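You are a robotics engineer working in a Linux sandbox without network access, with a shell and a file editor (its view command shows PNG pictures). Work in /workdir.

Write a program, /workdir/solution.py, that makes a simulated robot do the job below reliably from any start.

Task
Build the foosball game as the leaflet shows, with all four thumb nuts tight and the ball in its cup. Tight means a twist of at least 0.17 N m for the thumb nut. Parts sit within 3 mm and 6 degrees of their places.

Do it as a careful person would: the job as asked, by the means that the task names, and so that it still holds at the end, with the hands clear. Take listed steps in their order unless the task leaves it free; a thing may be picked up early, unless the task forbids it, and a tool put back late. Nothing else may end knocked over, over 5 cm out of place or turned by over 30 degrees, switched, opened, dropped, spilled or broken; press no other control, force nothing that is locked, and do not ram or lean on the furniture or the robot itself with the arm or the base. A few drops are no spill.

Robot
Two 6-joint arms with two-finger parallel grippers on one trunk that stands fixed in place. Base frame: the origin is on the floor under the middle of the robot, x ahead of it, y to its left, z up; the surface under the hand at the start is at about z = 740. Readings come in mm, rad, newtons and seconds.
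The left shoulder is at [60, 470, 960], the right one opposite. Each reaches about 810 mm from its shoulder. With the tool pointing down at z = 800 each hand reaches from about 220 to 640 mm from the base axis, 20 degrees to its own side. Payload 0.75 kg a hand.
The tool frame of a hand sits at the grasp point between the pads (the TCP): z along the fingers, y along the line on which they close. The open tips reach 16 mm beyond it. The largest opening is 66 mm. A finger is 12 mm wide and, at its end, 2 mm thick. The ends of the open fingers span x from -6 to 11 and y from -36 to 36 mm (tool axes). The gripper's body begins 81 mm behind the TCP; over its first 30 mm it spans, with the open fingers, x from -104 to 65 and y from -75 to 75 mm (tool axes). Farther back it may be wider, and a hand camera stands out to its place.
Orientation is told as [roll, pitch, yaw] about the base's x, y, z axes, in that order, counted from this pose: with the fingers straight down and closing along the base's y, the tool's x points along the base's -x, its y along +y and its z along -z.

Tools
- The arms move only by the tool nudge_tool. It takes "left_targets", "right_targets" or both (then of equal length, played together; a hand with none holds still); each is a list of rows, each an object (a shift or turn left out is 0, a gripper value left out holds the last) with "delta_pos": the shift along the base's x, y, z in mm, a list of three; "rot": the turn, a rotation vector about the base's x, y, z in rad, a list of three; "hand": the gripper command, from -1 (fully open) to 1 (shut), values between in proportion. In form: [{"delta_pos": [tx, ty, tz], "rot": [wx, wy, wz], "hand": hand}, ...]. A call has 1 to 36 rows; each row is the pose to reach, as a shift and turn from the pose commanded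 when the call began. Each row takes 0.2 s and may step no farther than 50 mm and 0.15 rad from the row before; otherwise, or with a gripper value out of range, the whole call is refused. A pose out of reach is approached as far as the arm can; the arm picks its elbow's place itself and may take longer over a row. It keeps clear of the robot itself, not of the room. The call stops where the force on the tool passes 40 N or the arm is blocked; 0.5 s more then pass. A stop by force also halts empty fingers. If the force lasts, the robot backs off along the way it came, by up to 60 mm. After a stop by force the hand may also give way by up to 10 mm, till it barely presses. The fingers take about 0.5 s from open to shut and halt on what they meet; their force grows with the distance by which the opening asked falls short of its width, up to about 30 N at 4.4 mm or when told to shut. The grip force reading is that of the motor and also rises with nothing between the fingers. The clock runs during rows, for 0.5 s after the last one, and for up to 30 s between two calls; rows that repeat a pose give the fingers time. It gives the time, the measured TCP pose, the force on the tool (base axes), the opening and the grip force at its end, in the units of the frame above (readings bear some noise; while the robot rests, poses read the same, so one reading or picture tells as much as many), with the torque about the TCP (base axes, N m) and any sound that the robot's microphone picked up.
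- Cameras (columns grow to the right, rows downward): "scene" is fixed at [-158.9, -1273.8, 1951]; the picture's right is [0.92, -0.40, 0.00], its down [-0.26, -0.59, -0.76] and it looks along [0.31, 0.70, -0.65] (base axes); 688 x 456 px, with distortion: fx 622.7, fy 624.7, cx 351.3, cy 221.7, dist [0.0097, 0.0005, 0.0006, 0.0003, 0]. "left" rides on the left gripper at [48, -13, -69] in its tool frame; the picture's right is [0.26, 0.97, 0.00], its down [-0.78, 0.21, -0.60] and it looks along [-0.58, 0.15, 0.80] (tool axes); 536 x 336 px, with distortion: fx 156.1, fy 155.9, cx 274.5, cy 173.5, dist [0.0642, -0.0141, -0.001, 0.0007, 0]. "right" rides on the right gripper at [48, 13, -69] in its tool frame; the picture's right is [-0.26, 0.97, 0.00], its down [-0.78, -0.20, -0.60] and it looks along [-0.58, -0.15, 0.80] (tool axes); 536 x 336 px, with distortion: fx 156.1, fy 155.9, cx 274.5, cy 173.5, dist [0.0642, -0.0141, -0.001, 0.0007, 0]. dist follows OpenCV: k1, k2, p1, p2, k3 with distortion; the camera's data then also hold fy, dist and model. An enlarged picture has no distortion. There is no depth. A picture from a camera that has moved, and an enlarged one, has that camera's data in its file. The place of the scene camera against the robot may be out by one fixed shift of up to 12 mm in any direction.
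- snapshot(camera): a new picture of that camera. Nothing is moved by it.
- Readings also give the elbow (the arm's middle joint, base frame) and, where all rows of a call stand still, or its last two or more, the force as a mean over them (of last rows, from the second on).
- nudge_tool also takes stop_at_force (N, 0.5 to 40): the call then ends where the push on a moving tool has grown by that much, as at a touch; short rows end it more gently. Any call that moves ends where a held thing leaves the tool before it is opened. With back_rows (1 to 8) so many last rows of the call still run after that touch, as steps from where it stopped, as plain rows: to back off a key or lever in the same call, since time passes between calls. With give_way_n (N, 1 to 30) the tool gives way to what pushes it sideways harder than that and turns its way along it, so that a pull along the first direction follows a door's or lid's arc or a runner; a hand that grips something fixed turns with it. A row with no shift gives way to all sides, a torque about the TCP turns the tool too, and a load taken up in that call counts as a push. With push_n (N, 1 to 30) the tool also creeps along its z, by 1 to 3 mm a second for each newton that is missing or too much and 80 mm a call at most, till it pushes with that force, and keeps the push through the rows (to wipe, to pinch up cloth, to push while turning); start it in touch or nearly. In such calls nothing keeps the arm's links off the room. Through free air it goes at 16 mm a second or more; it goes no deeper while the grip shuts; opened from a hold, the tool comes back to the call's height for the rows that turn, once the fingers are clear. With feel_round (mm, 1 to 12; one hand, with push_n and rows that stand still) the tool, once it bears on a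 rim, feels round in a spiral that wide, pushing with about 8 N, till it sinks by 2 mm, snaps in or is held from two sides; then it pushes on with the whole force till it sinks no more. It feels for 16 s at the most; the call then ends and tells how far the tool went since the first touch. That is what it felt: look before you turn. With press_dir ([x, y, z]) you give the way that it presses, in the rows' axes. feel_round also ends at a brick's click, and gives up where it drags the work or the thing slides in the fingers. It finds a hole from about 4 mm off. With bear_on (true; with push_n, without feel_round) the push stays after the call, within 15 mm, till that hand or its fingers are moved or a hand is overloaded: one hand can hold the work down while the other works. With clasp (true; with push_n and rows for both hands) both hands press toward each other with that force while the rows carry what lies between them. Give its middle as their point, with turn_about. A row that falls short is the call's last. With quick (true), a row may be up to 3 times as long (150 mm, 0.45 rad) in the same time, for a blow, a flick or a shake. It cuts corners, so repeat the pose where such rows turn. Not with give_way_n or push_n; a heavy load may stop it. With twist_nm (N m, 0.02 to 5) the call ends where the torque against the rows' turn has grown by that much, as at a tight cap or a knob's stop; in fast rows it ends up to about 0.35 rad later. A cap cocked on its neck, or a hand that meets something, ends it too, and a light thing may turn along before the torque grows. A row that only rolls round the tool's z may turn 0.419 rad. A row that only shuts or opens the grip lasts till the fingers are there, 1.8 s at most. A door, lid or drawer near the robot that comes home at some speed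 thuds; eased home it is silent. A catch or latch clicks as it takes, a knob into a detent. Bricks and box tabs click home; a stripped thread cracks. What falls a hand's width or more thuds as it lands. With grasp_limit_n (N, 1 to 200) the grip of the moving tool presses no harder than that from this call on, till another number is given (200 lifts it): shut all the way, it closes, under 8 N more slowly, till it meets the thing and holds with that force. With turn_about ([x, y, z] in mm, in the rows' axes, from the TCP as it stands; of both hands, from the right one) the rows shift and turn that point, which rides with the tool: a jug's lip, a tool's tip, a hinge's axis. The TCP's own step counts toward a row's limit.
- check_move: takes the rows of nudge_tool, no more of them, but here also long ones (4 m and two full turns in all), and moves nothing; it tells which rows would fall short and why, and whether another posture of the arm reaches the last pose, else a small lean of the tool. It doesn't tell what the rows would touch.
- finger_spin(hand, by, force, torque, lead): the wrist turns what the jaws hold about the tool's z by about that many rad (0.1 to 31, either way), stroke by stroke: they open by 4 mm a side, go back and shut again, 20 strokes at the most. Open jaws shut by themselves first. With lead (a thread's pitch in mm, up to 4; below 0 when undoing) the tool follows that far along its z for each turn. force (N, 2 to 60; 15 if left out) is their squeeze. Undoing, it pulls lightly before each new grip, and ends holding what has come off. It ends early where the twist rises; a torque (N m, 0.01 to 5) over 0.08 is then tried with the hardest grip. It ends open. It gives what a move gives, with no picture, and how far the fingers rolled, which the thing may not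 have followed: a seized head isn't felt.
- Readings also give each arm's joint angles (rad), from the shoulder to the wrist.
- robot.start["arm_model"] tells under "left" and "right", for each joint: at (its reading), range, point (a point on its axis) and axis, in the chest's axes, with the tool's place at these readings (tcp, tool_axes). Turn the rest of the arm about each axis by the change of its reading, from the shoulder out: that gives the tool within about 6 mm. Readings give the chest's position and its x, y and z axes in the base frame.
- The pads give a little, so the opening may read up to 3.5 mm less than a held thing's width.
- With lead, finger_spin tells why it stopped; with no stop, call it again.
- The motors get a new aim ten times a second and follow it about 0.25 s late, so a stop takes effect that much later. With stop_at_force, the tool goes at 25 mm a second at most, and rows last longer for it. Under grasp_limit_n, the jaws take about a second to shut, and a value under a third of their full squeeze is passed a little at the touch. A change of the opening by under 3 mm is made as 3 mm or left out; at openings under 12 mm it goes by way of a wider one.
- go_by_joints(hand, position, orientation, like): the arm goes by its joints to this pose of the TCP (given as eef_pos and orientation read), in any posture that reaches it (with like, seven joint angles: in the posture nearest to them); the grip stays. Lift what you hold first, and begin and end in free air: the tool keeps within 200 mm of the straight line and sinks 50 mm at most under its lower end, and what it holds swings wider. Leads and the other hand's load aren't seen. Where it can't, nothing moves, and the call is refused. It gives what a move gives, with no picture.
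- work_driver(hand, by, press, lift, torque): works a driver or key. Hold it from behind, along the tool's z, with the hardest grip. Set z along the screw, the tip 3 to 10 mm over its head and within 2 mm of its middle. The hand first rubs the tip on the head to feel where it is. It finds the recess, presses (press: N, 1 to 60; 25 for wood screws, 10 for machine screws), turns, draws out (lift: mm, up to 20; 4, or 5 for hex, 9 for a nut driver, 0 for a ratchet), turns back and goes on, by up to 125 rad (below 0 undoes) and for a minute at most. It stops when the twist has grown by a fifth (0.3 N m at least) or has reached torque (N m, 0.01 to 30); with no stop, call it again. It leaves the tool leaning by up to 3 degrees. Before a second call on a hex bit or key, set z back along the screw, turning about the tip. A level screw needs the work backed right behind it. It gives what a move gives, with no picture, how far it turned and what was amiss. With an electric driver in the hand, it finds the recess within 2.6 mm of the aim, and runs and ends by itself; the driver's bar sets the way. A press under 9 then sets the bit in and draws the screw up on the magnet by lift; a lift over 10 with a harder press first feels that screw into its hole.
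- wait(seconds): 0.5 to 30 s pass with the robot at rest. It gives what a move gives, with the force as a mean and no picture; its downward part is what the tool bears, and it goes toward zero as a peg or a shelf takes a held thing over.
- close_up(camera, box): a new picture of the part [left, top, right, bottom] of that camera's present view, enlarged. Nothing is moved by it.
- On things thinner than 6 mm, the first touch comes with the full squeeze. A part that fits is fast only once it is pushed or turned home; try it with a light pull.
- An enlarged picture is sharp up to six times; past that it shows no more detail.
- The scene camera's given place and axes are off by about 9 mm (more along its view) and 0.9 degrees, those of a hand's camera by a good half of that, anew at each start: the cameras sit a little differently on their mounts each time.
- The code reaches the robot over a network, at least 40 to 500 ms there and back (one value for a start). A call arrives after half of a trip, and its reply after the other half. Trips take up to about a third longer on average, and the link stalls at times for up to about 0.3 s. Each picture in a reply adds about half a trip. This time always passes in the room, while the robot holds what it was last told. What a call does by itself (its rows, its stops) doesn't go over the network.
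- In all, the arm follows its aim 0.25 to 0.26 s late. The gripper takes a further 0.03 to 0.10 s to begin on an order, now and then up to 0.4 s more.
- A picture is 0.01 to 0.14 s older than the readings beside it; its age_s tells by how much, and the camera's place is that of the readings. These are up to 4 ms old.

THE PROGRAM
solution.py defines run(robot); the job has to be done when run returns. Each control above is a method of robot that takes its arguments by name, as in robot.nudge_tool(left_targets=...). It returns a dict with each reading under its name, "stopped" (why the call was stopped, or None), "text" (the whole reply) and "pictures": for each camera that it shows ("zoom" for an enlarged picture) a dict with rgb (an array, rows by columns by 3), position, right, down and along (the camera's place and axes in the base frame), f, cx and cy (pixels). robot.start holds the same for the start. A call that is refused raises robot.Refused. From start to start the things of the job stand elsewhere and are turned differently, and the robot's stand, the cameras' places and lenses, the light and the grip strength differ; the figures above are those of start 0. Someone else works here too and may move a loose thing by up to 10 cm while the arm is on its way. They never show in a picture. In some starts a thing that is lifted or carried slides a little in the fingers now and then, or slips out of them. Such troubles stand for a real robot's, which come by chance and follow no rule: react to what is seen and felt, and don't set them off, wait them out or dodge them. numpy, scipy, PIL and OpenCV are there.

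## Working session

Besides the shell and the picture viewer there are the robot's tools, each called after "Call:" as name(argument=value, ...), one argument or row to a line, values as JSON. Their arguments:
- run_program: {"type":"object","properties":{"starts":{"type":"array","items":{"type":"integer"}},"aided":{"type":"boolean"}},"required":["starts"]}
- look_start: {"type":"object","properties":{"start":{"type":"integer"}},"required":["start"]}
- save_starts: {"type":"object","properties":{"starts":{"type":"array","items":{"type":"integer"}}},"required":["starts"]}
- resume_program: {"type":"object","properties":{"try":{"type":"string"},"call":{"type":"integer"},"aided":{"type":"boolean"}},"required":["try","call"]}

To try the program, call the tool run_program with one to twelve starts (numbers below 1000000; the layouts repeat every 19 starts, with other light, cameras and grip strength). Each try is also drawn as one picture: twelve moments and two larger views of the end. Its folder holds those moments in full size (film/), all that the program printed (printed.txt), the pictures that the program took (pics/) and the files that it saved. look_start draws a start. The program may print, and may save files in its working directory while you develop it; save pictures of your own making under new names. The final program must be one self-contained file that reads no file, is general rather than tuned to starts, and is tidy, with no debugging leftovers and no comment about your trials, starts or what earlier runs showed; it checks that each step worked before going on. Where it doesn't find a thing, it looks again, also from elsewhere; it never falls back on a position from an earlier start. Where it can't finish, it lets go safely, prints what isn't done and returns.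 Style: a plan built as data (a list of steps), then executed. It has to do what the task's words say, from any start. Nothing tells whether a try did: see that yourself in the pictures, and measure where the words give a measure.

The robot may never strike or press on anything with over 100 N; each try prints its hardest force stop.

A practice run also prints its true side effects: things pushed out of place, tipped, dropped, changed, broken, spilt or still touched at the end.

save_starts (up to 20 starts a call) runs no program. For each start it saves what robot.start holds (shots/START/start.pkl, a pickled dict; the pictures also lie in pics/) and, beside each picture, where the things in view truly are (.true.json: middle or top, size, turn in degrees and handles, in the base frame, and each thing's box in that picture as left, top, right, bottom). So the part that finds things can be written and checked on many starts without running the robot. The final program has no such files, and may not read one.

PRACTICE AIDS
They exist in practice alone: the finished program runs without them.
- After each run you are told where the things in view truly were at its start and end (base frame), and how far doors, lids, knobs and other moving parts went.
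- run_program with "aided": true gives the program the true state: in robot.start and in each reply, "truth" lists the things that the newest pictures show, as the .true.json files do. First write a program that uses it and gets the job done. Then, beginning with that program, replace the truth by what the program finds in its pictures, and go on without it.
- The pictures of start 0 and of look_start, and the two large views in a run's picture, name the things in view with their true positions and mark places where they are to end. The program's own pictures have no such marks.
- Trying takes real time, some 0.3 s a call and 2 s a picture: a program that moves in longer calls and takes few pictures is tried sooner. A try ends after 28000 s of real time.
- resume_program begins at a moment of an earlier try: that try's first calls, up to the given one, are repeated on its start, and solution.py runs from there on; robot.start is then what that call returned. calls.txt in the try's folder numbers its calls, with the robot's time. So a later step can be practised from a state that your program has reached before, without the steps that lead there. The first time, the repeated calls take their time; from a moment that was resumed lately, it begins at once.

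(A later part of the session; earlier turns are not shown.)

```bash
cd /workdir/src; cat j_table.py k_legs.py l_station.py
```

```text
# ---------------------------------------------------------------- what stands where

CELL, MAP_ORIGIN, MAP_SIZE = 2.0, np.array([60.0, -800.0]), np.array([480, 800])
MARGINS = (0, 2, 4, 8, 16)
STAND_FRONT, STAND_TOP = 175.0, 825.0


@functools.lru_cache(maxsize=80)
def stamp(shape, packed_pose):
    """The cells of the map under a body, and its heights there."""
    place = np.frombuffer(packed_pose).reshape(4, 4)
    corners = (apply(place, shape.corners)[:, :2] - MAP_ORIGIN) / CELL
    low = np.clip(corners.min(0).astype(int), 0, MAP_SIZE - 1)
    high = np.clip(corners.max(0).astype(int) + 2, low + 1, MAP_SIZE)
    heights = from_above(shape, place, grid(*map(np.arange, low, high)) * CELL + MAP_ORIGIN)[0]
    return tuple(map(slice, low, high)), heights.reshape(high - low).astype(np.float32)


class Relief:
    """The height of the highest thing over each spot; in further layers, within the MARGINS of it."""

    def __init__(self, bodies, edge=(0.0, 0.0)):
        heights = np.full(MAP_SIZE, TABLE, np.float32)
        xs, ys = (low + CELL * np.arange(size) for low, size in zip(MAP_ORIGIN, MAP_SIZE))
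        heights[xs[:, None] < edge[0] + edge[1] * ys] = 0
        heights[xs < STAND_FRONT] = STAND_TOP
        for shape, place in bodies:
            cells, tops = stamp(shape, place.tobytes())
            heights[cells] = np.maximum(heights[cells], tops)
        discs = (cv2.getStructuringElement(cv2.MORPH_ELLIPSE, (2 * int(margin / CELL) + 1,) * 2) for margin in MARGINS)
        self.layers = [cv2.dilate(heights, disc) for disc in discs]

    def under(self, points, margin=0):
        x, y = np.moveaxis(np.clip((points[..., :2] - MAP_ORIGIN) / CELL + 0.5, 0, MAP_SIZE - 1).astype(int), -1, 0)
        return self.layers[MARGINS.index(margin)][x, y]

    def gap(self, points, margin=0):
        """How high the lowest of each set of points is over what lies under it."""
        return (points[..., 2] - self.under(points, margin)).min(-1)


class Table:
    """All that is known to be on the table, and its near edge: x at y = 0, and its slope."""

    def __init__(self, cabinet):
        self.cabinet, self.edge = Thing(FRAME, cabinet), (STAND_FRONT, 0.0)
        self.fixtures, self.loose, self.seated = [], [], {}

    @property
    def assembly(self):
        return [self.cabinet, *self.seated.values()]

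    def bodies(self, *without):
        return [thing.body for thing in self.assembly + self.fixtures + self.loose if thing not in without]

    def masks(self):
        """The leaflet's pictures must not be taken for parts."""
        return [thing.body for thing in self.fixtures if thing.kind is LEAFLET]

    def relief(self, *without):
        return Relief(self.bodies(*without), self.edge)

    def sunken(self, thing):
        """How deep a thing seems to be in the table or the tray, where it cannot be."""
        corners = apply(thing.pose, thing.kind.shape.corners)
        lowest = corners[corners[:, 2] < corners[:, 2].min() + 1.5]
        ground = min(np.median(self.relief(*self.loose).under(lowest)), TABLE + BOARD)
        return max(0.0, ground - lowest[:, 2].min())

    def inside(self):
        """The loose things that lie in or on the cabinet."""
        local = inverse(self.cabinet.pose)
        return [t for t in self.loose if (np.abs(apply(local, t.middle) - (0, 0, 100)) < (147, 85, 75)).all()]

    def move_cabinet(self, place):
        change = place @ np.linalg.inv(self.cabinet.pose)
        for thing in self.assembly + self.inside():
            thing.pose = change @ thing.pose


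# ---------------------------------------------------------------- the gripper's bulk

def finger_points():
    """Points on both shut fingers, tips first."""
    points = []
    for z in (16, 12, 7, 0, -8, -18, -30, -44, -60, -76):
        share = min((16 - z) / 60, 1)
        xs = np.linspace(-2.5 - 20 * share, 8 + 14 * share, 3 + int(3 * share))
        points += [(x, s * (0.1 + y), z) for x in xs for y in (4.7 * share, 1.7 + 23.3 * share) for s in SIDES]
    return np.array(points)


FINGER_POINTS, TIP_POINTS = finger_points(), 12
BODY_POINTS = np.vstack([
    grid(np.linspace(-25, 25, 4), np.linspace(-75, 75, 10), [-75]), grid((38, 52, 66), (-36, -12, 12, 36), (-65, -92)),
    grid(np.linspace(-110, -50, 5), (-25, 0, 25), [-89]), grid([-110], (-25, 0, 25), (-112, -135)),
    grid((-40, 0, 40), (-40, 0, 40), (-135, -180, -230))])
GRAZE = 8.0
PAD, CAMERA = np.array([2.7, 0.0, 16.0]), np.array([48.0, 0.0, -69.0])


def carried(tools, points):
    """Points in the tool's frame (one set, or a set for each), at each of these tool poses."""
    return points @ np.swapaxes(tools[..., :3, :3], -1, -2) + tools[..., None, :3, 3]


def opened(openings):
    return FINGER_POINTS + np.sign(FINGER_POINTS * EY) * np.asarray(openings, float)[..., None, None] / 2


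def snags(relief, tools, openings):
    """What it costs that the gripper comes near other things at these poses; inf where it would strike them."""
    fingers = carried(tools, opened(openings))
    cost = sum(price * (relief.gap(fingers, margin) < 0.3) for margin, price in ((0, GRAZE), (2, 1.8), (4, 0.6), (8, 0.25)))
    strikes = (relief.gap(fingers[:, :TIP_POINTS]) < 0.3) | (relief.gap(fingers) < -14)
    return np.where(strikes | (relief.gap(carried(tools, BODY_POINTS), 8) < 2), np.inf, cost)


def route(arm, goal, relief, load=np.zeros((0, 3))):
    """Readings along a way to a tool pose: straight up, across no higher than needed, and straight down."""
    start, bulk = arm.tool, np.vstack([opened(OPEN)[::3], opened(0)[:TIP_POINTS], BODY_POINTS, load])

    def column(tool, level, pull):
        heights = np.linspace(0, max(0.0, level - tool[2, 3]), int(max(0.0, level - tool[2, 3]) / 25) + 2)
        return [arm.within_reach(shifted(tool, EZ * h), pull * (h == heights[-1])) for h in heights[1:]]

    for pull, rise in itertools.product((0, 90), range(0, 260, 25)):
        level = min(start[2, 3], goal[2, 3]) + rise
        up, down = column(start, level, pull), column(goal, level, pull)
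        across = arm.arc(up[-1], down[-1])
        tools = [up[-1]] + [arm.tool_at(read) for read in across]
        tools = np.array(tools + [between(a, b, 0.5) for a, b in zip(tools, tools[1:])])
        if relief.gap(carried(tools, bulk), 16).min() > 16:
            return [arm.reading_for(tool) for tool in up] + across + [arm.reading_for(tool) for tool in down[-2::-1] + [goal]]
    raise Trouble(f"there is no free way for the {arm.side} arm")


def viewpoint(arm, points, distance, directions, relief, bodies=()):
    """The best tool pose from which the camera sees these points along one of the directions, or None.

    Earlier directions are preferred. The fingers hide the lower part of the picture.
    """
    target, best = points.mean(0), (np.inf, None)
    for rank, direction in enumerate(unit(directions)):
        eye = target - distance * direction
        rays = unit(points - eye)
        hidden = (cast(bodies, eye, rays)[0] < np.linalg.norm(points - eye, axis=1) - 25).mean()
        cameras = pose(eye, swing(EZ, direction)) @ spins(24) @ pose(rotation=turn(-EX * 30 * DEG))
        tools = cameras @ inverse(arm.mount)
        x, y, z = np.moveaxis(rays @ cameras[:, :3, :3], -1, 0)
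        missed = ((np.abs(x) > 1.6 * z) | (y < -1.07 * z) | (y > -0.2 * z)).mean(1)
        swung = np.abs(arm.link.angles(tools)[:, 5] - arm.read[5])
        costs = 0.1 * rank + 3 * missed + 3 * hidden + 0.02 * swung
        bulk = carried(tools, np.vstack([opened(OPEN), BODY_POINTS]))
        costs[(arm.room(tools) < 4) | (relief.gap(bulk, 16) < 20)] = np.inf
        if costs.min() < best[0]:
            best = costs.min(), tools[costs.argmin()]
    return best[1]


# ---------------------------------------------------------------- choosing grasps

STEEPEST, STEEPEST_RIGHTING = 37 * DEG, 46 * DEG
RELAY_COST = 3.0


class Grasps:
    """Tool poses in a thing's frame, with the width between the fingers and a cost for each."""

    def __init__(self, tools, widths, costs):
        self.tools, self.widths, self.costs = np.array(tools), np.array(widths, float), np.array(costs, float)


@functools.lru_cache(maxsize=None)
def grasps_of(kind):
    rows = []
    for (point, line, width, cost), side, angle in itertools.product(kind.grips, SIDES, range(0, 360, 9)):
        upright = -unit(EZ - line * line[2]) if abs(line[2]) < 0.999 else EY
        fingers = turn(line * angle * DEG) @ upright
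        rotation = np.column_stack([np.cross(side * line, fingers), side * line, fingers])
        if (kind.rests @ fingers).min() > -math.cos(STEEPEST_RIGHTING) and kind is not BALL:
            continue
        for beyond, extra in ((8.0, 0.0), (4.5, 0.3)):
            tool = pose(point - rotation @ (PAD - EZ * beyond), rotation)
            points = apply(tool, np.vstack([opened(width + 3), BODY_POINTS]))
            if kind.shape.clearance(points, 2).min() > 0.5:
                x, _, z = (apply(inverse(tool), np.reshape(kind.marks, (-1, 3))) - CAMERA).T
                unseen = len(x) and not ((x < 0.08 * z) & (x > -0.45 * z)).any()
                rows.append((tool, width, cost + extra + 1.5 * unseen))
    return Grasps(*zip(*rows))


class Ends:
    """For each grasp, the best of some poses of a thing: its cost, the pose, and the opening to use there."""

    def __init__(self, arm, grasps, poses, costs, relief, wanted=True, steepest=STEEPEST):
        upright = -np.einsum("pk,gk->pg", poses[:, 2, :3], grasps.tools[:, :3, 2])
        place, grasp = np.nonzero((upright > math.cos(steepest)) & wanted)
        tools = poses[place] @ grasps.tools[grasp]
        cost = np.broadcast_to(costs, len(poses))[place] + 0.8 * (np.arccos(upright[place, grasp].clip(0, 1)) / (25 * DEG)) ** 2
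        if arm:
            room = np.minimum(arm.room(tools), arm.room(pose(EZ * 30) @ tools) + 3)
            cost = np.where(room > 0, cost + np.maximum(0, 1 - room / 14), np.inf)
        keep = np.isfinite(cost)
        place, grasp, tools, cost = place[keep], grasp[keep], tools[keep], cost[keep]
        openings = np.minimum(grasps.widths[grasp] + [[11.0], [5.0]], OPEN)
        near = np.array([snags(relief, tools, openings[0]), snags(relief, tools, openings[1]) + 0.7])
        cost, opening = cost + near.min(0), np.choose(near.argmin(0), openings)
        self.all = grasp, tools, cost
        order = np.argsort(-cost)
        self.cost, self.opening = np.full(len(grasps.tools), np.inf), np.zeros(len(grasps.tools))
        self.pose = np.zeros_like(grasps.tools)
        self.cost[grasp[order]], self.opening[grasp[order]], self.pose[grasp[order]] = cost[order], opening[order], poses[place[order]]

    @property
    def possible(self):
        return np.isfinite(self.cost)


class Leg:
    """One arm takes a thing with one grasp and puts it down: in its seat if `last`, else on the way."""

    def __init__(self, arm, thing, pick, drop, last, extra=0.0):
        grasps = grasps_of(thing.kind)
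        costs = grasps.costs + pick.cost + drop.cost
        k = costs.argmin()
        self.arm, self.thing, self.last, self.cost = arm, thing, last, costs[k] + extra
        self.grasp, self.width = grasps.tools[k], grasps.widths[k]
        self.start, self.end, self.openings = pick.pose[k], drop.pose[k], (pick.opening[k], drop.opening[k])


def seatings(kind, place):
    """The poses in which a thing may go into its seat, and their costs."""
    poses = (place @ kind.twins[:, None] @ kind.rolls).reshape(-1, 4, 4)
    return poses, 6 * (1 - poses[:, 2, 2])


@functools.lru_cache(maxsize=None)
def footprint(kind, rest):
    """Points under a resting thing: where it needs support, and where it needs room."""
    corners = apply(kind.resting(kind.rests[rest]), kind.shape.corners)[:, :2]
    low, high = corners.min(0), corners.max(0)
    middle, half = (low + high) / 2, (high - low) / 2
    return [np.pad(grid(*(np.linspace(m - h, m + h, int(h / 3) + 2) for m, h in zip(middle, size))), ((0, 0), (0, 1)))
            for size in (0.75 * half, half + 4)]


def spots(kind, rest, relief, preference, count):
    """Level places with room for a thing, the most preferred first, as poses of the support and costs."""
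    places = grid(np.arange(200, 720, 7.0), np.arange(-560, 561, 7.0))
    chance = np.random.default_rng(0)
    places = places[np.argsort(preference(places) + chance.uniform(0, 45, len(places)))[:6000]]
    frames = spins(24)[chance.integers(24, size=len(places))]
    frames[:, :2, 3] = places
    support, room = (carried(frames, points) for points in footprint(kind, rest))
    level, around = relief.under(support), relief.under(room, 2)
    frames[:, 2, 3] = level.max(1)
    good = (np.ptp(level, axis=1) < 1.5) & (around.max(1) < level.max(1) + 1.5) & (around.min(1) > TABLE - 5)
    good &= np.isin(np.rint((level.max(1) - TABLE) / 10), (0, 1, 3, 9))
    narrow = np.ptp(around, axis=1) > 3
    return list(zip(frames[good], 2.5 * narrow[good]))[:count]


def leanings(kind, rest, righting):
    """Poses in which a thing may be let go so that it comes to this rest, and their costs."""
    tilts = [np.zeros(3)] + [s * axis * angle * DEG for s in SIDES for axis in (EX, EY) for angle in (12, 24)] * righting
    poses = np.array([kind.resting(turn(tilt) @ kind.rests[rest]) for tilt in tilts])
    return (kind.twins[:, None] @ poses).reshape(-1, 4, 4), np.tile([norm(tilt) / (8 * DEG) for tilt in tilts], len(kind.twins))


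def plan_leg(arms, thing, seat, relief, avoid=(), relays=True):
    """The cheapest next leg that brings a thing to its seat (a pose), or nearer to it; or None.

    Grasps like those in `avoid` have failed before.
    """
    kind, grasps = thing.kind, grasps_of(thing.kind)
    righting = bool(thing.pose[2, 2] < 0.8)
    steepest = STEEPEST_RIGHTING if righting else STEEPEST
    picks = {arm: Ends(arm, grasps, thing.pose @ kind.twins, 0.0, relief, steepest=steepest) for arm in arms}
    for pick, failed in itertools.product(picks.values(), avoid):
        pick.cost += 2.0 * (np.abs(pick.pose @ grasps.tools - failed)[:, :3] < (0.3, 0.3, 0.3, 8)).all((1, 2))
    drops = {arm: Ends(arm, grasps, *seatings(kind, seat), relief) for arm in arms}
    legs = [Leg(arm, thing, picks[arm], drops[arm], True) for arm in arms]
    pairs = itertools.product((a for a in arms if picks[a].possible.any()), (a for a in arms if drops[a].possible.any()))
    for (first, second), rest in itertools.product(pairs, range(len(kind.rests))):
        if not relays or min(leg.cost for leg in legs) < RELAY_COST + 1.5:
            break
        if rest and kind.rests[rest][2] < thing.pose[2, 2] + 0.5:
            continue

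        def preference(places):
            stretch = sum(np.maximum(np.linalg.norm(places - arm.link.shoulder[:2], axis=1) - 530, 0) for arm in (first, second))
            return stretch + 0.1 * np.linalg.norm(places - thing.middle[:2], axis=1)

        poses, costs = leanings(kind, rest, righting)
        for count, (spot, narrow) in enumerate(spots(kind, rest, relief, preference, 60 if righting else 400)):
            if count > 20 and min(leg.cost for leg in legs) < RELAY_COST + 0.03 * count:
                break
            drop = Ends(first, grasps, spot @ poses, costs, relief, picks[first].possible, steepest)
            if drop.cost.min() < GRAZE:
                again = Ends(second, grasps, spot @ kind.resting(kind.rests[rest]) @ kind.twins, 0.0, relief, drops[second].possible)
                onward = min(Leg(second, thing, again, drops[second], True).cost, 10 + 3 * rest if righting else np.inf)
                legs.append(Leg(first, thing, picks[first], drop, False, RELAY_COST + narrow + onward))
    best = min(legs, key=lambda leg: leg.cost)
    return best if np.isfinite(best.cost) else None


# ---------------------------------------------------------------- where the cabinet should stand
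#
# The arms don't reach every seat where the cabinet first stands, so a hand draws it by a stud or pin.
# A station is the cabinet's centre, as a complex number, and its yaw.

TOW_STEP, TOW_REACH, TOW_RADIUS = 15.0, 655.0, 150.0
NUT_GRIP = 20.0


def flat(points):
    return points[..., 0] + 1j * points[..., 1]


def station_of(place):
    return np.array([flat(place[:3, 3])]), np.array([yaw_of(place)])


def towed(centres, yaws, pins, shifts):
    """The stations after pins are drawn by small shifts: the cabinet trails behind them on its feet."""
    levers = pins * np.exp(1j * yaws)
    turned = yaws + (levers.conjugate() * shifts).imag / (TOW_RADIUS ** 2 + np.abs(levers) ** 2)
    return centres + levers + shifts - pins * np.exp(1j * turned), turned


@functools.lru_cache(maxsize=None)
def ways_into(step):
    """The grasps, tool poses in the cabinet's frame and costs with which a step's thing can be seated."""
    frame = flat_pose(500, 0, TABLE)
    there = [(s.kind.shape, frame @ s.seat) for s in PLAN if s.stage <= step.stage and s is not step]
    grasps = grasps_of(step.kind)
    grasp, tools, costs = Ends(None, grasps, *seatings(step.kind, frame @ step.release), Relief([(CABINET, frame)] + there)).all
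    good = np.isfinite(costs)
    return grasp[good], inverse(frame) @ tools[good], (costs + grasps.costs[grasp])[good]


class Need:
    """What one piece of work costs at each station. Its options are (arm, wrists in the cabinet's frame, costs)."""

    def __init__(self, options):
        self.options = []
        for arm, wrists, costs in options:
            order = np.argsort(costs)
            kept = order[np.unique(np.rint(wrists[order, :2] / 22), axis=0, return_index=True)[1]]
            kept = kept[costs[kept] < costs.min() + 7]
            self.options.append((arm.link, wrists[kept], costs[kept]))

    @classmethod
    def to_seat(cls, step, arms, table, relay_cost):
        grasp, tools, costs = ways_into(step)
        kind, options = step.kind, []
        relay = np.full(len(grasps_of(kind).tools), relay_cost + (2 if kind.shape.reach < 100 else 7))
        scenes = [(thing.pose @ kind.twins, table.relief(thing)) for thing in table.loose if thing.kind is kind]
        for arm in arms:
            picks = np.min([relay] + [Ends(arm, grasps_of(kind), poses, 0.0, relief).cost for poses, relief in scenes], axis=0)
            options.append((arm, arm.link.wrist(tools) + EZ * 27, costs + picks[grasp]))
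        return cls(options)

    @classmethod
    def to_tighten(cls, step, arms):
        return cls([(arm, step.seat[None, :3, 3] + EZ * (NUT_GRIP + arm.link.hand), np.zeros(1)) for arm in arms])

    def cost(self, centres, yaws):
        best = np.full(len(centres), np.inf)
        for link, wrists, costs in self.options:
            across = np.abs(centres[:, None] + np.exp(1j * yaws)[:, None] * flat(wrists) - flat(link.shoulder))
            spare = link.longest - np.hypot(across, TABLE + wrists[:, 2] - link.shoulder[2])
            best = np.minimum(best, (costs + np.interp(spare, (-400, -3, 3, 18), (100, 25, 1.2, 0))).min(1))
        return best


class Hazards:
    """What it costs that the cabinet, with its rods, comes near other things or near the table's edge."""

    SIDE = np.r_[np.linspace(-147, 147, 25) + 85j, 147 + 1j * np.linspace(-85, 85, 14), 174 + 1j * np.linspace(-33, 33, 6),
                 160 + 33j, 160 - 33j]
    FOOT = np.array([147 + 85j, 122 + 85j, 147 + 60j, 122 + 60j])
    OUTLINES = ((5, np.r_[FOOT, -FOOT, FOOT.conj(), -FOOT.conj()]), (13, np.r_[SIDE, -SIDE]), (50, np.array([-10, 10]) - 112j),
                (63, flat(grid((-105, 35), (-160, -140, -120))) * np.array([[1], [-1]])))

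    def __init__(self, table):
        heights = table.relief(*table.assembly, *table.loose).layers[0]
        parts = Relief([thing.body for thing in table.loose if thing not in table.inside()]).layers[MARGINS.index(16)]
        heights[parts > Relief([]).layers[MARGINS.index(16)]] = np.inf
        self.edge, self.maps = table.edge, []
        for level, _ in self.OUTLINES:
            clear = (heights < TABLE + level).astype(np.uint8)
            outside, inside = (CELL * cv2.distanceTransform(mask, cv2.DIST_L2, 5) for mask in (clear, 1 - clear))
            self.maps.append(5 * np.exp(-outside / 4) + inside)

    def cost(self, centres, yaws):
        turns, worst = np.exp(1j * yaws)[:, None], []
        for (_, outline), prices in zip(self.OUTLINES, self.maps):
            cells = (centres[:, None] + turns * outline.ravel() - flat(MAP_ORIGIN)) / CELL + (0.5 + 0.5j)
            worst.append(prices[cells.real.astype(int).clip(0, MAP_SIZE[0] - 1), cells.imag.astype(int).clip(0, MAP_SIZE[1] - 1)].max(1))
        feet = centres[:, None] + turns * flat(block((-134.5, -72.5), (134.5, 72.5)))
        inset = (feet.real - self.edge[0] - self.edge[1] * feet.imag).min(1)
        return np.max(worst, axis=0) + np.interp(inset, (-100, 0, 8, 20), (200, 5, 0.6, 0))


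def plan_tow(table, arms, firm, later, pulls=0, held=None):
    """The first pull (pin, shift) of the best series of pulls, or None if the cabinet best stays.

    The firm needs have to be met; for the later ones it could be moved again.
    The more `pulls` have been made, the more another has to gain. `held` is a pin in the hand.
    """
    def burden(centres, yaws):
        return (sum(2 * need.cost(centres, yaws) for need in firm + [hazards])
                + sum(np.interp(need.cost(centres, yaws), (0, 7, 25, 100), (0, 7, 8, 16)) for need in later))

    hazards = Hazards(table)
    tops = apply(table.cabinet.pose, PINS)
    free = np.nonzero(table.relief().under(tops) < tops[:, 2] + 1)[0]
    moves = [(pin, TOW_STEP * np.exp(1j * heading * DEG)) for pin in free for heading in range(0, 360, 30)]
    centres, yaws = station_of(table.cabinet.pose)
    spent, firsts, seen = np.array([0.1 * pulls if pulls else 3.0]), None, {}
    best = burden(centres, yaws)[0] - 0.3, None
    for _ in range(10 if moves else 0):
        pins, shifts = (np.tile(column, len(centres)) for column in zip(*moves))
        centres, yaws, spent = (np.repeat(v, len(moves)) for v in (centres, yaws, spent))
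        spent = spent + (1.0 if firsts is not None else 1.0 * (pins != held))
        begin, reached = centres + flat(PINS[pins]) * np.exp(1j * yaws), []
        for count in range(1, 7):
            centres, yaws = towed(centres, yaws, flat(PINS[pins]), shifts)
            stretch = np.min([np.maximum(np.abs(begin - flat(arm.link.shoulder)),
                                         np.abs(begin + count * shifts - flat(arm.link.shoulder))) for arm in arms], axis=0)
            spent = spent + 0.1 + hazards.cost(centres, yaws) + np.where(stretch > TOW_REACH, 1e3, 0)
            first = np.c_[pins, count * shifts] if firsts is None else np.repeat(firsts, len(moves), 0)
            reached.append((centres, yaws, spent, first))
        centres, yaws, spent, firsts = map(np.concatenate, zip(*reached))
        cells = np.rint(np.c_[centres.real / 9, centres.imag / 9, yaws / (4 * DEG)]) @ (1, 1e3, 1e6)
        order = np.argsort(spent)
        order = order[spent[order] < min(best[0], 1e3)]
        kept = np.array([k for k in order[np.unique(cells[order], return_index=True)[1]] if spent[k] < seen.get(cells[k], 1e3)], int)
        if not len(kept):
            break
        seen.update(zip(cells[kept], spent[kept]))
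        totals = spent[kept] + burden(centres[kept], yaws[kept])
        kept = kept[np.argsort(totals)[:120]]
        centres, yaws, spent, firsts = centres[kept], yaws[kept], spent[kept], firsts[kept]
        if totals.min() < best[0]:
            best = totals.min(), (int(firsts[0, 0].real), firsts[0, 1])
            record("tow", None, total=best[0], spent=spent[0], goal=(centres[0], yaws[0]))
    return best[1]
```

```bash
cd /workdir/src; cat m_scout.py o_builder.py
```

```text
# ---------------------------------------------------------------- getting about and looking

PARKING = np.array([250.0, 520.0, 1020.0])
OVERVIEWS = ((500, 0), (500, 200), (500, -200), (620, 0), (380, 0))
TILES = (((-20, 0), (-20, 180), (-20, 330), (-20, 480)),
         ((-170, 130), (130, 130), (130, 360), (-170, 360), (-20, 630)))
ALL_LEVELS = (0, 14, 28, 55, 85)


def patch_at(point, half_x, half_y):
    return np.asarray(point, float) + block((-half_x, -half_y, 0), (half_x, half_y, 0))


def near_edge(views, table):
    """The table's edge toward the robot: the innermost long straight edge before all that stands on it."""
    feet = np.vstack([thing.corners() for thing in [table.cabinet] + table.fixtures])
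    ys = table.cabinet.pose[1, 3] + np.arange(-440, 441, 20)
    lines = grid(np.arange(STAND_FRONT - 30, 480, 3), np.arange(-0.14, 0.141, 0.014))
    lines = lines[(feet[:, 0] - lines[:, :1] - lines[:, 1:] * feet[:, 1]).min(1) > 14]
    if not len(lines):
        return feet[:, 0].min(), 0.0
    points = np.stack(np.broadcast_arrays(lines[:, :1] + lines[:, 1:] * ys, ys, TABLE), -1)
    steps, counts = 0.0, 6.0
    for view in views:
        before, after = (view.project(points + EX * side)[0] for side in (-6, 6))
        seen = view.shows(before) & view.shows(after)
        steps = steps + (np.tanh((view.sample(after) - view.sample(before)) / 0.3) * seen[..., None]).sum(1)
        counts = counts + seen.sum(1)
    scores = np.linalg.norm(steps, axis=1) / counts
    middles = lines @ (1, ys.mean())
    inner = middles[scores >= max(0.6 * scores.max(), min(0.25, scores.max()))].max()
    best = np.argmax(scores * (np.abs(middles - inner) < 14))
    record("edge", None, line=lines[best], score=scores[best], top=scores.max())
    return tuple(lines[best]) if scores[best] > 0.2 else (feet[:, 0].min(), 0.0)


def mesh_of(view, place, side):
    """How much fine pattern a view shows on the wide face of a goal at x = 16 * side."""
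    face = grid([15.0 * side], np.arange(-18, 18, 0.4), np.arange(12, 34, 0.4))
    shown = view.sample(view.project(apply(place, face))[0].reshape(90, -1, 2))[..., 2]
    return float(np.median(np.abs(cv2.GaussianBlur(shown, (0, 0), 1.0) - cv2.GaussianBlur(shown, (0, 0), 4.0))))


class Scout:
    """Moves the arms through free air, and keeps the list of what is on the table true by looking."""

    def __init__(self, robot):
        self.arms = [Arm(robot, side) for side in ("left", "right")]
        self.table, self.parked = Table(flat_pose(*OVERVIEWS[0], TABLE)), set()

    def park(self, arm):
        if arm not in self.parked:
            arm.follow(route(arm, pose(PARKING * (1, arm.sign, 1), DOWN), self.table.relief()))
            self.parked.add(arm)

    def go(self, arm, goal, load=None, opening=None):
        """Brings a hand to a pose over all that stands about, once the other hand is out of the way."""
        self.park(self.arms[1 - self.arms.index(arm)])
        self.parked.discard(arm)
        bulk = () if load is None else [apply(load.hold, load.thing.kind.bulk)]
        arm.follow(route(arm, goal, self.table.relief(load and load.thing), *bulk), opening)

    def face(self, points, distance, arms=None, directions=None, without=()):
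        """Turns a camera on these points, from above unless directions are given; tells whose it is, or None."""
        target, relief = points.mean(0), self.table.relief()
        for arm in arms or sorted(self.arms, key=lambda a: norm(a.link.shoulder - target) + 80 * (a in self.parked)):
            outward = unit((target - arm.link.shoulder) * (1, 1, 0))
            slants = [outward * math.sin(angle * DEG) - EZ * math.cos(angle * DEG) for angle in range(0, 60, 11)]
            tool = viewpoint(arm, points, distance, slants if directions is None else directions, relief,
                             self.table.bodies(*without) if without else ())
            if tool is not None:
                self.go(arm, tool, opening=OPEN)
                return arm
        return None

    # The cabinet.

    def spot_cabinet(self):
        """Finds the cabinet without knowing where it is."""
        for x, y in [self.table.cabinet.pose[:2, 3], *OVERVIEWS]:
            area = patch_at((x, y, TABLE + 30), 220, 220)
            arm = self.face(area, 400)
            if arm:
                view = arm.look(area)
                quality, place = find(FRAME, [Colours(view)], [], (area.mean(0), 400), (0,))
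                record("spot", view, [(CABINET, place)] * (place is not None), quality=quality)
                if quality > 0.42:
                    return self.table.move_cabinet(levelled(place, TABLE))
        raise Trouble("the cabinet is not to be seen")

    def sight_cabinet(self, arm, views, shift=3.0):
        """The cabinet's pose as this hand sees it; it may have moved by about `shift`."""
        table = self.table
        doubt = arm.doubt(table.cabinet.pose[:3, 3]) + spread((0, 0, shift / 2.5), (shift, shift, 0))
        found = fit(views, CABINET, table.cabinet.pose, doubt, table.bodies(table.cabinet))
        record("cabinet", views, [(CABINET, found.pose)], share=found.share, count=found.count)
        if found.share < 0.42 or found.count < 30:
            raise Trouble("the cabinet is not where it was")
        table.move_cabinet(levelled(found.pose, TABLE))
        return found.pose

    def locate_cabinet(self):
        """Looks at the cabinet from above, and for it if it has been moved."""
        for shift in (8.0, 15.0):
            arm = self.face(self.table.cabinet.corners(), 290)
            try:
                if arm:
                    return self.sight_cabinet(arm, [arm.look(self.table.cabinet.corners(15))], shift)
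            except Trouble:
                pass
            self.spot_cabinet()
        raise Trouble("the cabinet is not to be seen")

    def calibrate(self):
        for _ in range(3):
            self.spot_cabinet()
            calibration = Calibration(self.arms, self.table.cabinet.pose)
            for arm in sorted(self.arms, key=lambda a: a in self.parked):
                self.go(arm, calibration.stance(arm, *STANCES[0]))
                if not calibration.measure(arm):
                    break
            else:
                return self.table.move_cabinet(calibration.cabinet)
        raise Trouble("the cameras could not be calibrated")

    # The loose things.

    def survey(self, kinds):
        """Finds a loose thing of each of these kinds, and all that stands about."""
        table, views, wide, missing = self.table, [], [], list(kinds)
        centre, found = table.cabinet.pose[:3, 3] + EZ * 5, []
        for tiles in TILES:
            for arm in sorted(self.arms, key=lambda a: a in self.parked):
                for x, y in tiles:
                    area = patch_at(centre + (x, arm.sign * y, 0), 260, 140)
                    if self.face(area, 430, [arm]):
                        views.append(arm.look(area))
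                        record("tile", views[-1])
                        if y < 200:
                            wide.append(arm.look())
            if not table.fixtures:
                quality, place = find(LEAFLET, [Colours(view) for view in wide], [table.cabinet.body], (centre + EX * 300, 330))
                record("found", None, kind=LEAFLET.name, quality=quality, pose=place)
                table.fixtures = [Thing(LEAFLET, place)] if quality > 0.35 else []
            colours = [Colours(view, table.masks()) for view in views]
            for c, thing in itertools.product(colours, table.assembly + found):
                c.claim(*thing.body)
            for thing in find_all(missing, colours, table.bodies(*table.loose) + [t.body for t in found], (centre, 700)):
                found.append(thing)
                missing.remove(thing.kind)
            table.loose = list(found)
            if not missing:
                break
        if not any(thing.kind in (RACK, TRAY) for thing in table.fixtures):
            self.find_boards(colours)
            table.edge = near_edge(wide, table)

    def find_boards(self, colours):
        """Finds the rack under the rods and the tray under the other parts."""
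        table = self.table
        for kind in (RACK, TRAY):
            on_it = [t.middle for t in table.loose if (t.kind in RODS.values()) == (kind is RACK)]
            quality, place = find(kind, colours, table.bodies(), (np.median(on_it or [table.cabinet.middle], axis=0), 160))
            record("found", None, kind=kind.name, quality=quality, pose=place)
            table.fixtures += [Thing(kind, place)] if quality > 0.25 else []

    def refit(self, views, thing, doubt):
        """Fits a thing anew where the views show it well enough; tells how well."""
        found = fit(views, thing.kind.shape, thing.pose, doubt, self.table.bodies(thing))
        record(thing.kind.name, views, [(thing.kind.shape, found.pose)], share=found.share, count=found.count)
        if found.share > 0.5 and found.count > 12:
            thing.pose = found.pose
        return found.share * (found.count > 12)

    def recognise(self, view, thing, radius, sure):
        """Fits a loose thing anew and, unless that is `sure`, looks for it within a radius; tells whether it shows."""
        table, kind, known = self.table, thing.kind, self.table.bodies(thing)
        colours = Colours(view, table.masks())
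        for other in table.assembly + table.loose:
            if other is not thing and other.kind.key == kind.key:
                colours.claim(*other.body)
        quality, place = judge(kind, [colours], thing.pose, loose_doubt(kind, thing.pose, 6, 5, view.eye), known)
        quality *= in_sight([colours], kind, place) > 0.7
        record("kept", view, [(kind.shape, place)], kind=kind, quality=quality)
        if quality < sure:
            quality, place = max((quality + 0.03, place), find(kind, [colours], known, (thing.middle, radius), ALL_LEVELS),
                                 key=lambda offer: offer[0])
            record("refound", view, [(kind.shape, place)], kind=kind, quality=quality)
        if quality > 0.57:
            thing.pose = place
            thing.pose = shifted(place, (view.eye - thing.middle) * table.sunken(thing) / (view.eye[2] - thing.middle[2]))
        return quality > 0.57

    def inspect(self, thing):
        """Takes a near look at a loose thing and its neighbours, and looks for it if it has been moved."""
        table, kind = self.table, thing.kind
        for margin in (35, 150):
            area = thing.corners(margin) * (1, 1, 0) + EZ * thing.middle[2]
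            arm = self.face(area, np.clip(110 + 0.7 * kind.shape.reach + 1.3 * margin, 170, 360), without=[thing])
            if not arm:
                continue
            view = arm.look(area)
            if self.recognise(view, thing, kind.shape.reach + margin, 0.8):
                for other in table.loose:
                    if other is not thing and view.shows(view.project(other.corners())[0], 0).all():
                        self.recognise(view, other, other.kind.shape.reach + 10, 0.68)
                return self.orient_goal(thing) if kind is GOAL else None
        table.loose.remove(thing)
        raise Trouble(f"the {kind.name} is not where it was")

    def orient_goal(self, goal):
        """From above a goal looks the same both ways round: its wide faces tell which one has the net."""
        meshes = {}
        for side in SIDES:
            face = apply(goal.pose, grid([16.0 * side], (-22, 22), (14, 46)))
            directions = [turn(EZ * aside * DEG) @ goal.pose[:3, :3] @ (-side * math.sin(angle * DEG), 0, -math.cos(angle * DEG))
                          for angle in (42, 32, 55) for aside in (0, -25, 25)]
            arm = self.face(face, 170, directions=directions, without=[goal])
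            if arm:
                view = arm.look(goal.corners(12))
                self.refit([view], goal, loose_doubt(GOAL, goal.pose, 2, 2.5, view.eye))
                meshes[side] = mesh_of(view, goal.pose, side)
                record("mesh", view, [goal.body], side=side, mesh=meshes[side])
        if meshes.get(-1, 0.01) > meshes.get(1, 0.01):
            goal.pose = goal.pose @ spins(2)[1]


# ---------------------------------------------------------------- working through the plan

ATTEMPTS = 7


class Builder(Hands):
    """Carries out the steps of the plan, and starts a step afresh where something goes wrong."""

    def __init__(self, robot):
        super().__init__(robot)
        self.done, self.failed_grasps, self.relay_costs = [], [], dict.fromkeys(PLAN, RELAY_COST)

    @property
    def waiting(self):
        return [step for step in PLAN if step not in self.done]

    def needs(self):
        """What each waiting step still asks of the cabinet's station."""
        return {step: [Need.to_seat(step, self.arms, self.table, self.relay_costs[step]) for _ in range(step not in self.table.seated)]
                + [Need.to_tighten(step, self.arms) for _ in range(step.screwed)] for step in self.waiting}

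    def make_room(self, step):
        """Once the score bars are on, no pin is left to draw the cabinet by."""
        needs = self.needs()
        firm = needs.pop(step)
        if step.kind in BARS.values() and len(needs) == 1:
            firm += needs.popitem()[1]
        self.station(firm, sum(needs.values(), []))

    def next_step(self):
        """The step of the present stage that is easiest as the cabinet stands."""
        here, needs = station_of(self.table.cabinet.pose), self.needs()
        return min((step for step in needs if step.stage == self.waiting[0].stage),
                   key=lambda step: sum(need.cost(*here)[0] for need in needs[step]))

    def plan(self, step, thing, relays=True):
        table = self.table
        return plan_leg(self.arms, thing, table.cabinet.pose @ step.release, table.relief(thing), self.failed_grasps, relays)

    def choose(self, step):
        """The leg for the handiest loose thing that suits a step, once the hand hovers before it."""
        things = [thing for thing in self.table.loose if thing.kind is step.kind]
        if len(things) > 1:
            things.sort(key=lambda thing: getattr(self.plan(step, thing, False), "cost", np.inf))
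        for thing in things:
            self.inspect(thing)
            for again in (True, True, False):
                leg = self.plan(step, thing)
                if not leg or leg.cost > 3 * self.relay_costs[step] + 6:
                    break
                record("leg", None, arm=leg.arm.side, cost=leg.cost, last=leg.last, start=leg.start @ leg.grasp, end=leg.end @ leg.grasp)
                if self.hover(leg) or not again:
                    return leg
        self.relay_costs[step] += 5
        raise Trouble(f"no hand can bring a {step.kind.name} to its seat")

    def fetch(self, step):
        """Brings a thing to the step's seat, by way of other places where no single grasp will do."""
        table = self.table
        if not any(thing.kind is step.kind for thing in table.loose):
            self.survey([s.kind for s in self.waiting if s not in table.seated])
        for thing in table.loose:
            if thing.kind is step.kind and norm((thing.pose - table.cabinet.pose @ step.seat)[:3, 3]) < 12:
                if self.is_seated(step, thing):
                    return
        self.make_room(step)
        for _ in range(4):
            leg = self.choose(step)
            self.failed_grasps.append(leg.start @ leg.grasp)
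            self.take(leg)
            if leg.last:
                self.insert(step, leg.end)
                if not self.is_seated(step, leg.thing, leg.arm):
                    raise Trouble(f"the {step.kind.name} is not in its seat")
                return
            self.set_down(leg.end, leg.openings[1])
        raise Trouble(f"the {step.kind.name} does not get nearer to its seat")

    def carry_out(self, step):
        if step not in self.table.seated:
            self.fetch(step)
        if step.screwed:
            self.make_room(step)
            self.tighten(step)
        self.done.append(step)
        self.failed_grasps.clear()

    def free_hands(self):
        """Puts down what a hand still holds, opens the hands and lifts them clear."""
        load = self.load
        if load and load.held:
            arm, kind = load.arm, load.thing.kind
            arm.glide(arm.within_reach(shifted(arm.tool, EZ * 28)), 6)
            relief, middle = self.table.relief(load.thing), load.thing.middle[:2]
            up = (arm.tool @ load.hold)[2, :3]
            rest = int(np.argmax(kind.rests @ up))
            poses, costs = leanings(kind, rest, False)
            choices = [(load.ends(spot @ poses, costs + narrow, relief)) for spot, narrow in
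                       spots(kind, rest, relief, lambda places: np.linalg.norm(places - middle, axis=1), 150)]
            best = min(choices, key=lambda ends: ends.cost[0], default=None)
            if best and best.possible[0]:
                self.set_down(best.pose[0], best.opening[0])
        elif load:
            load.thing.pose = load.arm.tool @ load.hold
        for arm in self.arms:
            if arm not in self.parked:
                self.let_go(arm, min(arm.opening + 12, OPEN))

    def attempt(self, title, action, *arguments):
        """Tells whether the action worked within a few attempts."""
        for count in range(ATTEMPTS):
            try:
                if count:
                    self.free_hands()
                    self.locate_cabinet()
                action(*arguments)
                return True
            except Trouble as trouble:
                print(f"{title}: {trouble}")
                record("trouble", None, text=str(trouble))
        return False

    def prepare(self):
        self.calibrate()
        self.survey([step.kind for step in PLAN])

    def withdraw(self):
        self.free_hands()
        for arm in self.arms:
            self.park(arm)

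    def build(self):
        going = self.attempt("looking round", self.prepare)
        while going and self.waiting:
            record("checkpoint", None, builder=self)
            step = self.next_step()
            going = self.attempt(step.title, self.carry_out, step)
        self.attempt("clearing the hands", self.withdraw)


def run(robot):
    builder = Builder(robot)
    builder.build()
    for step in builder.waiting:
        print(f"not done: {step.title}")
```

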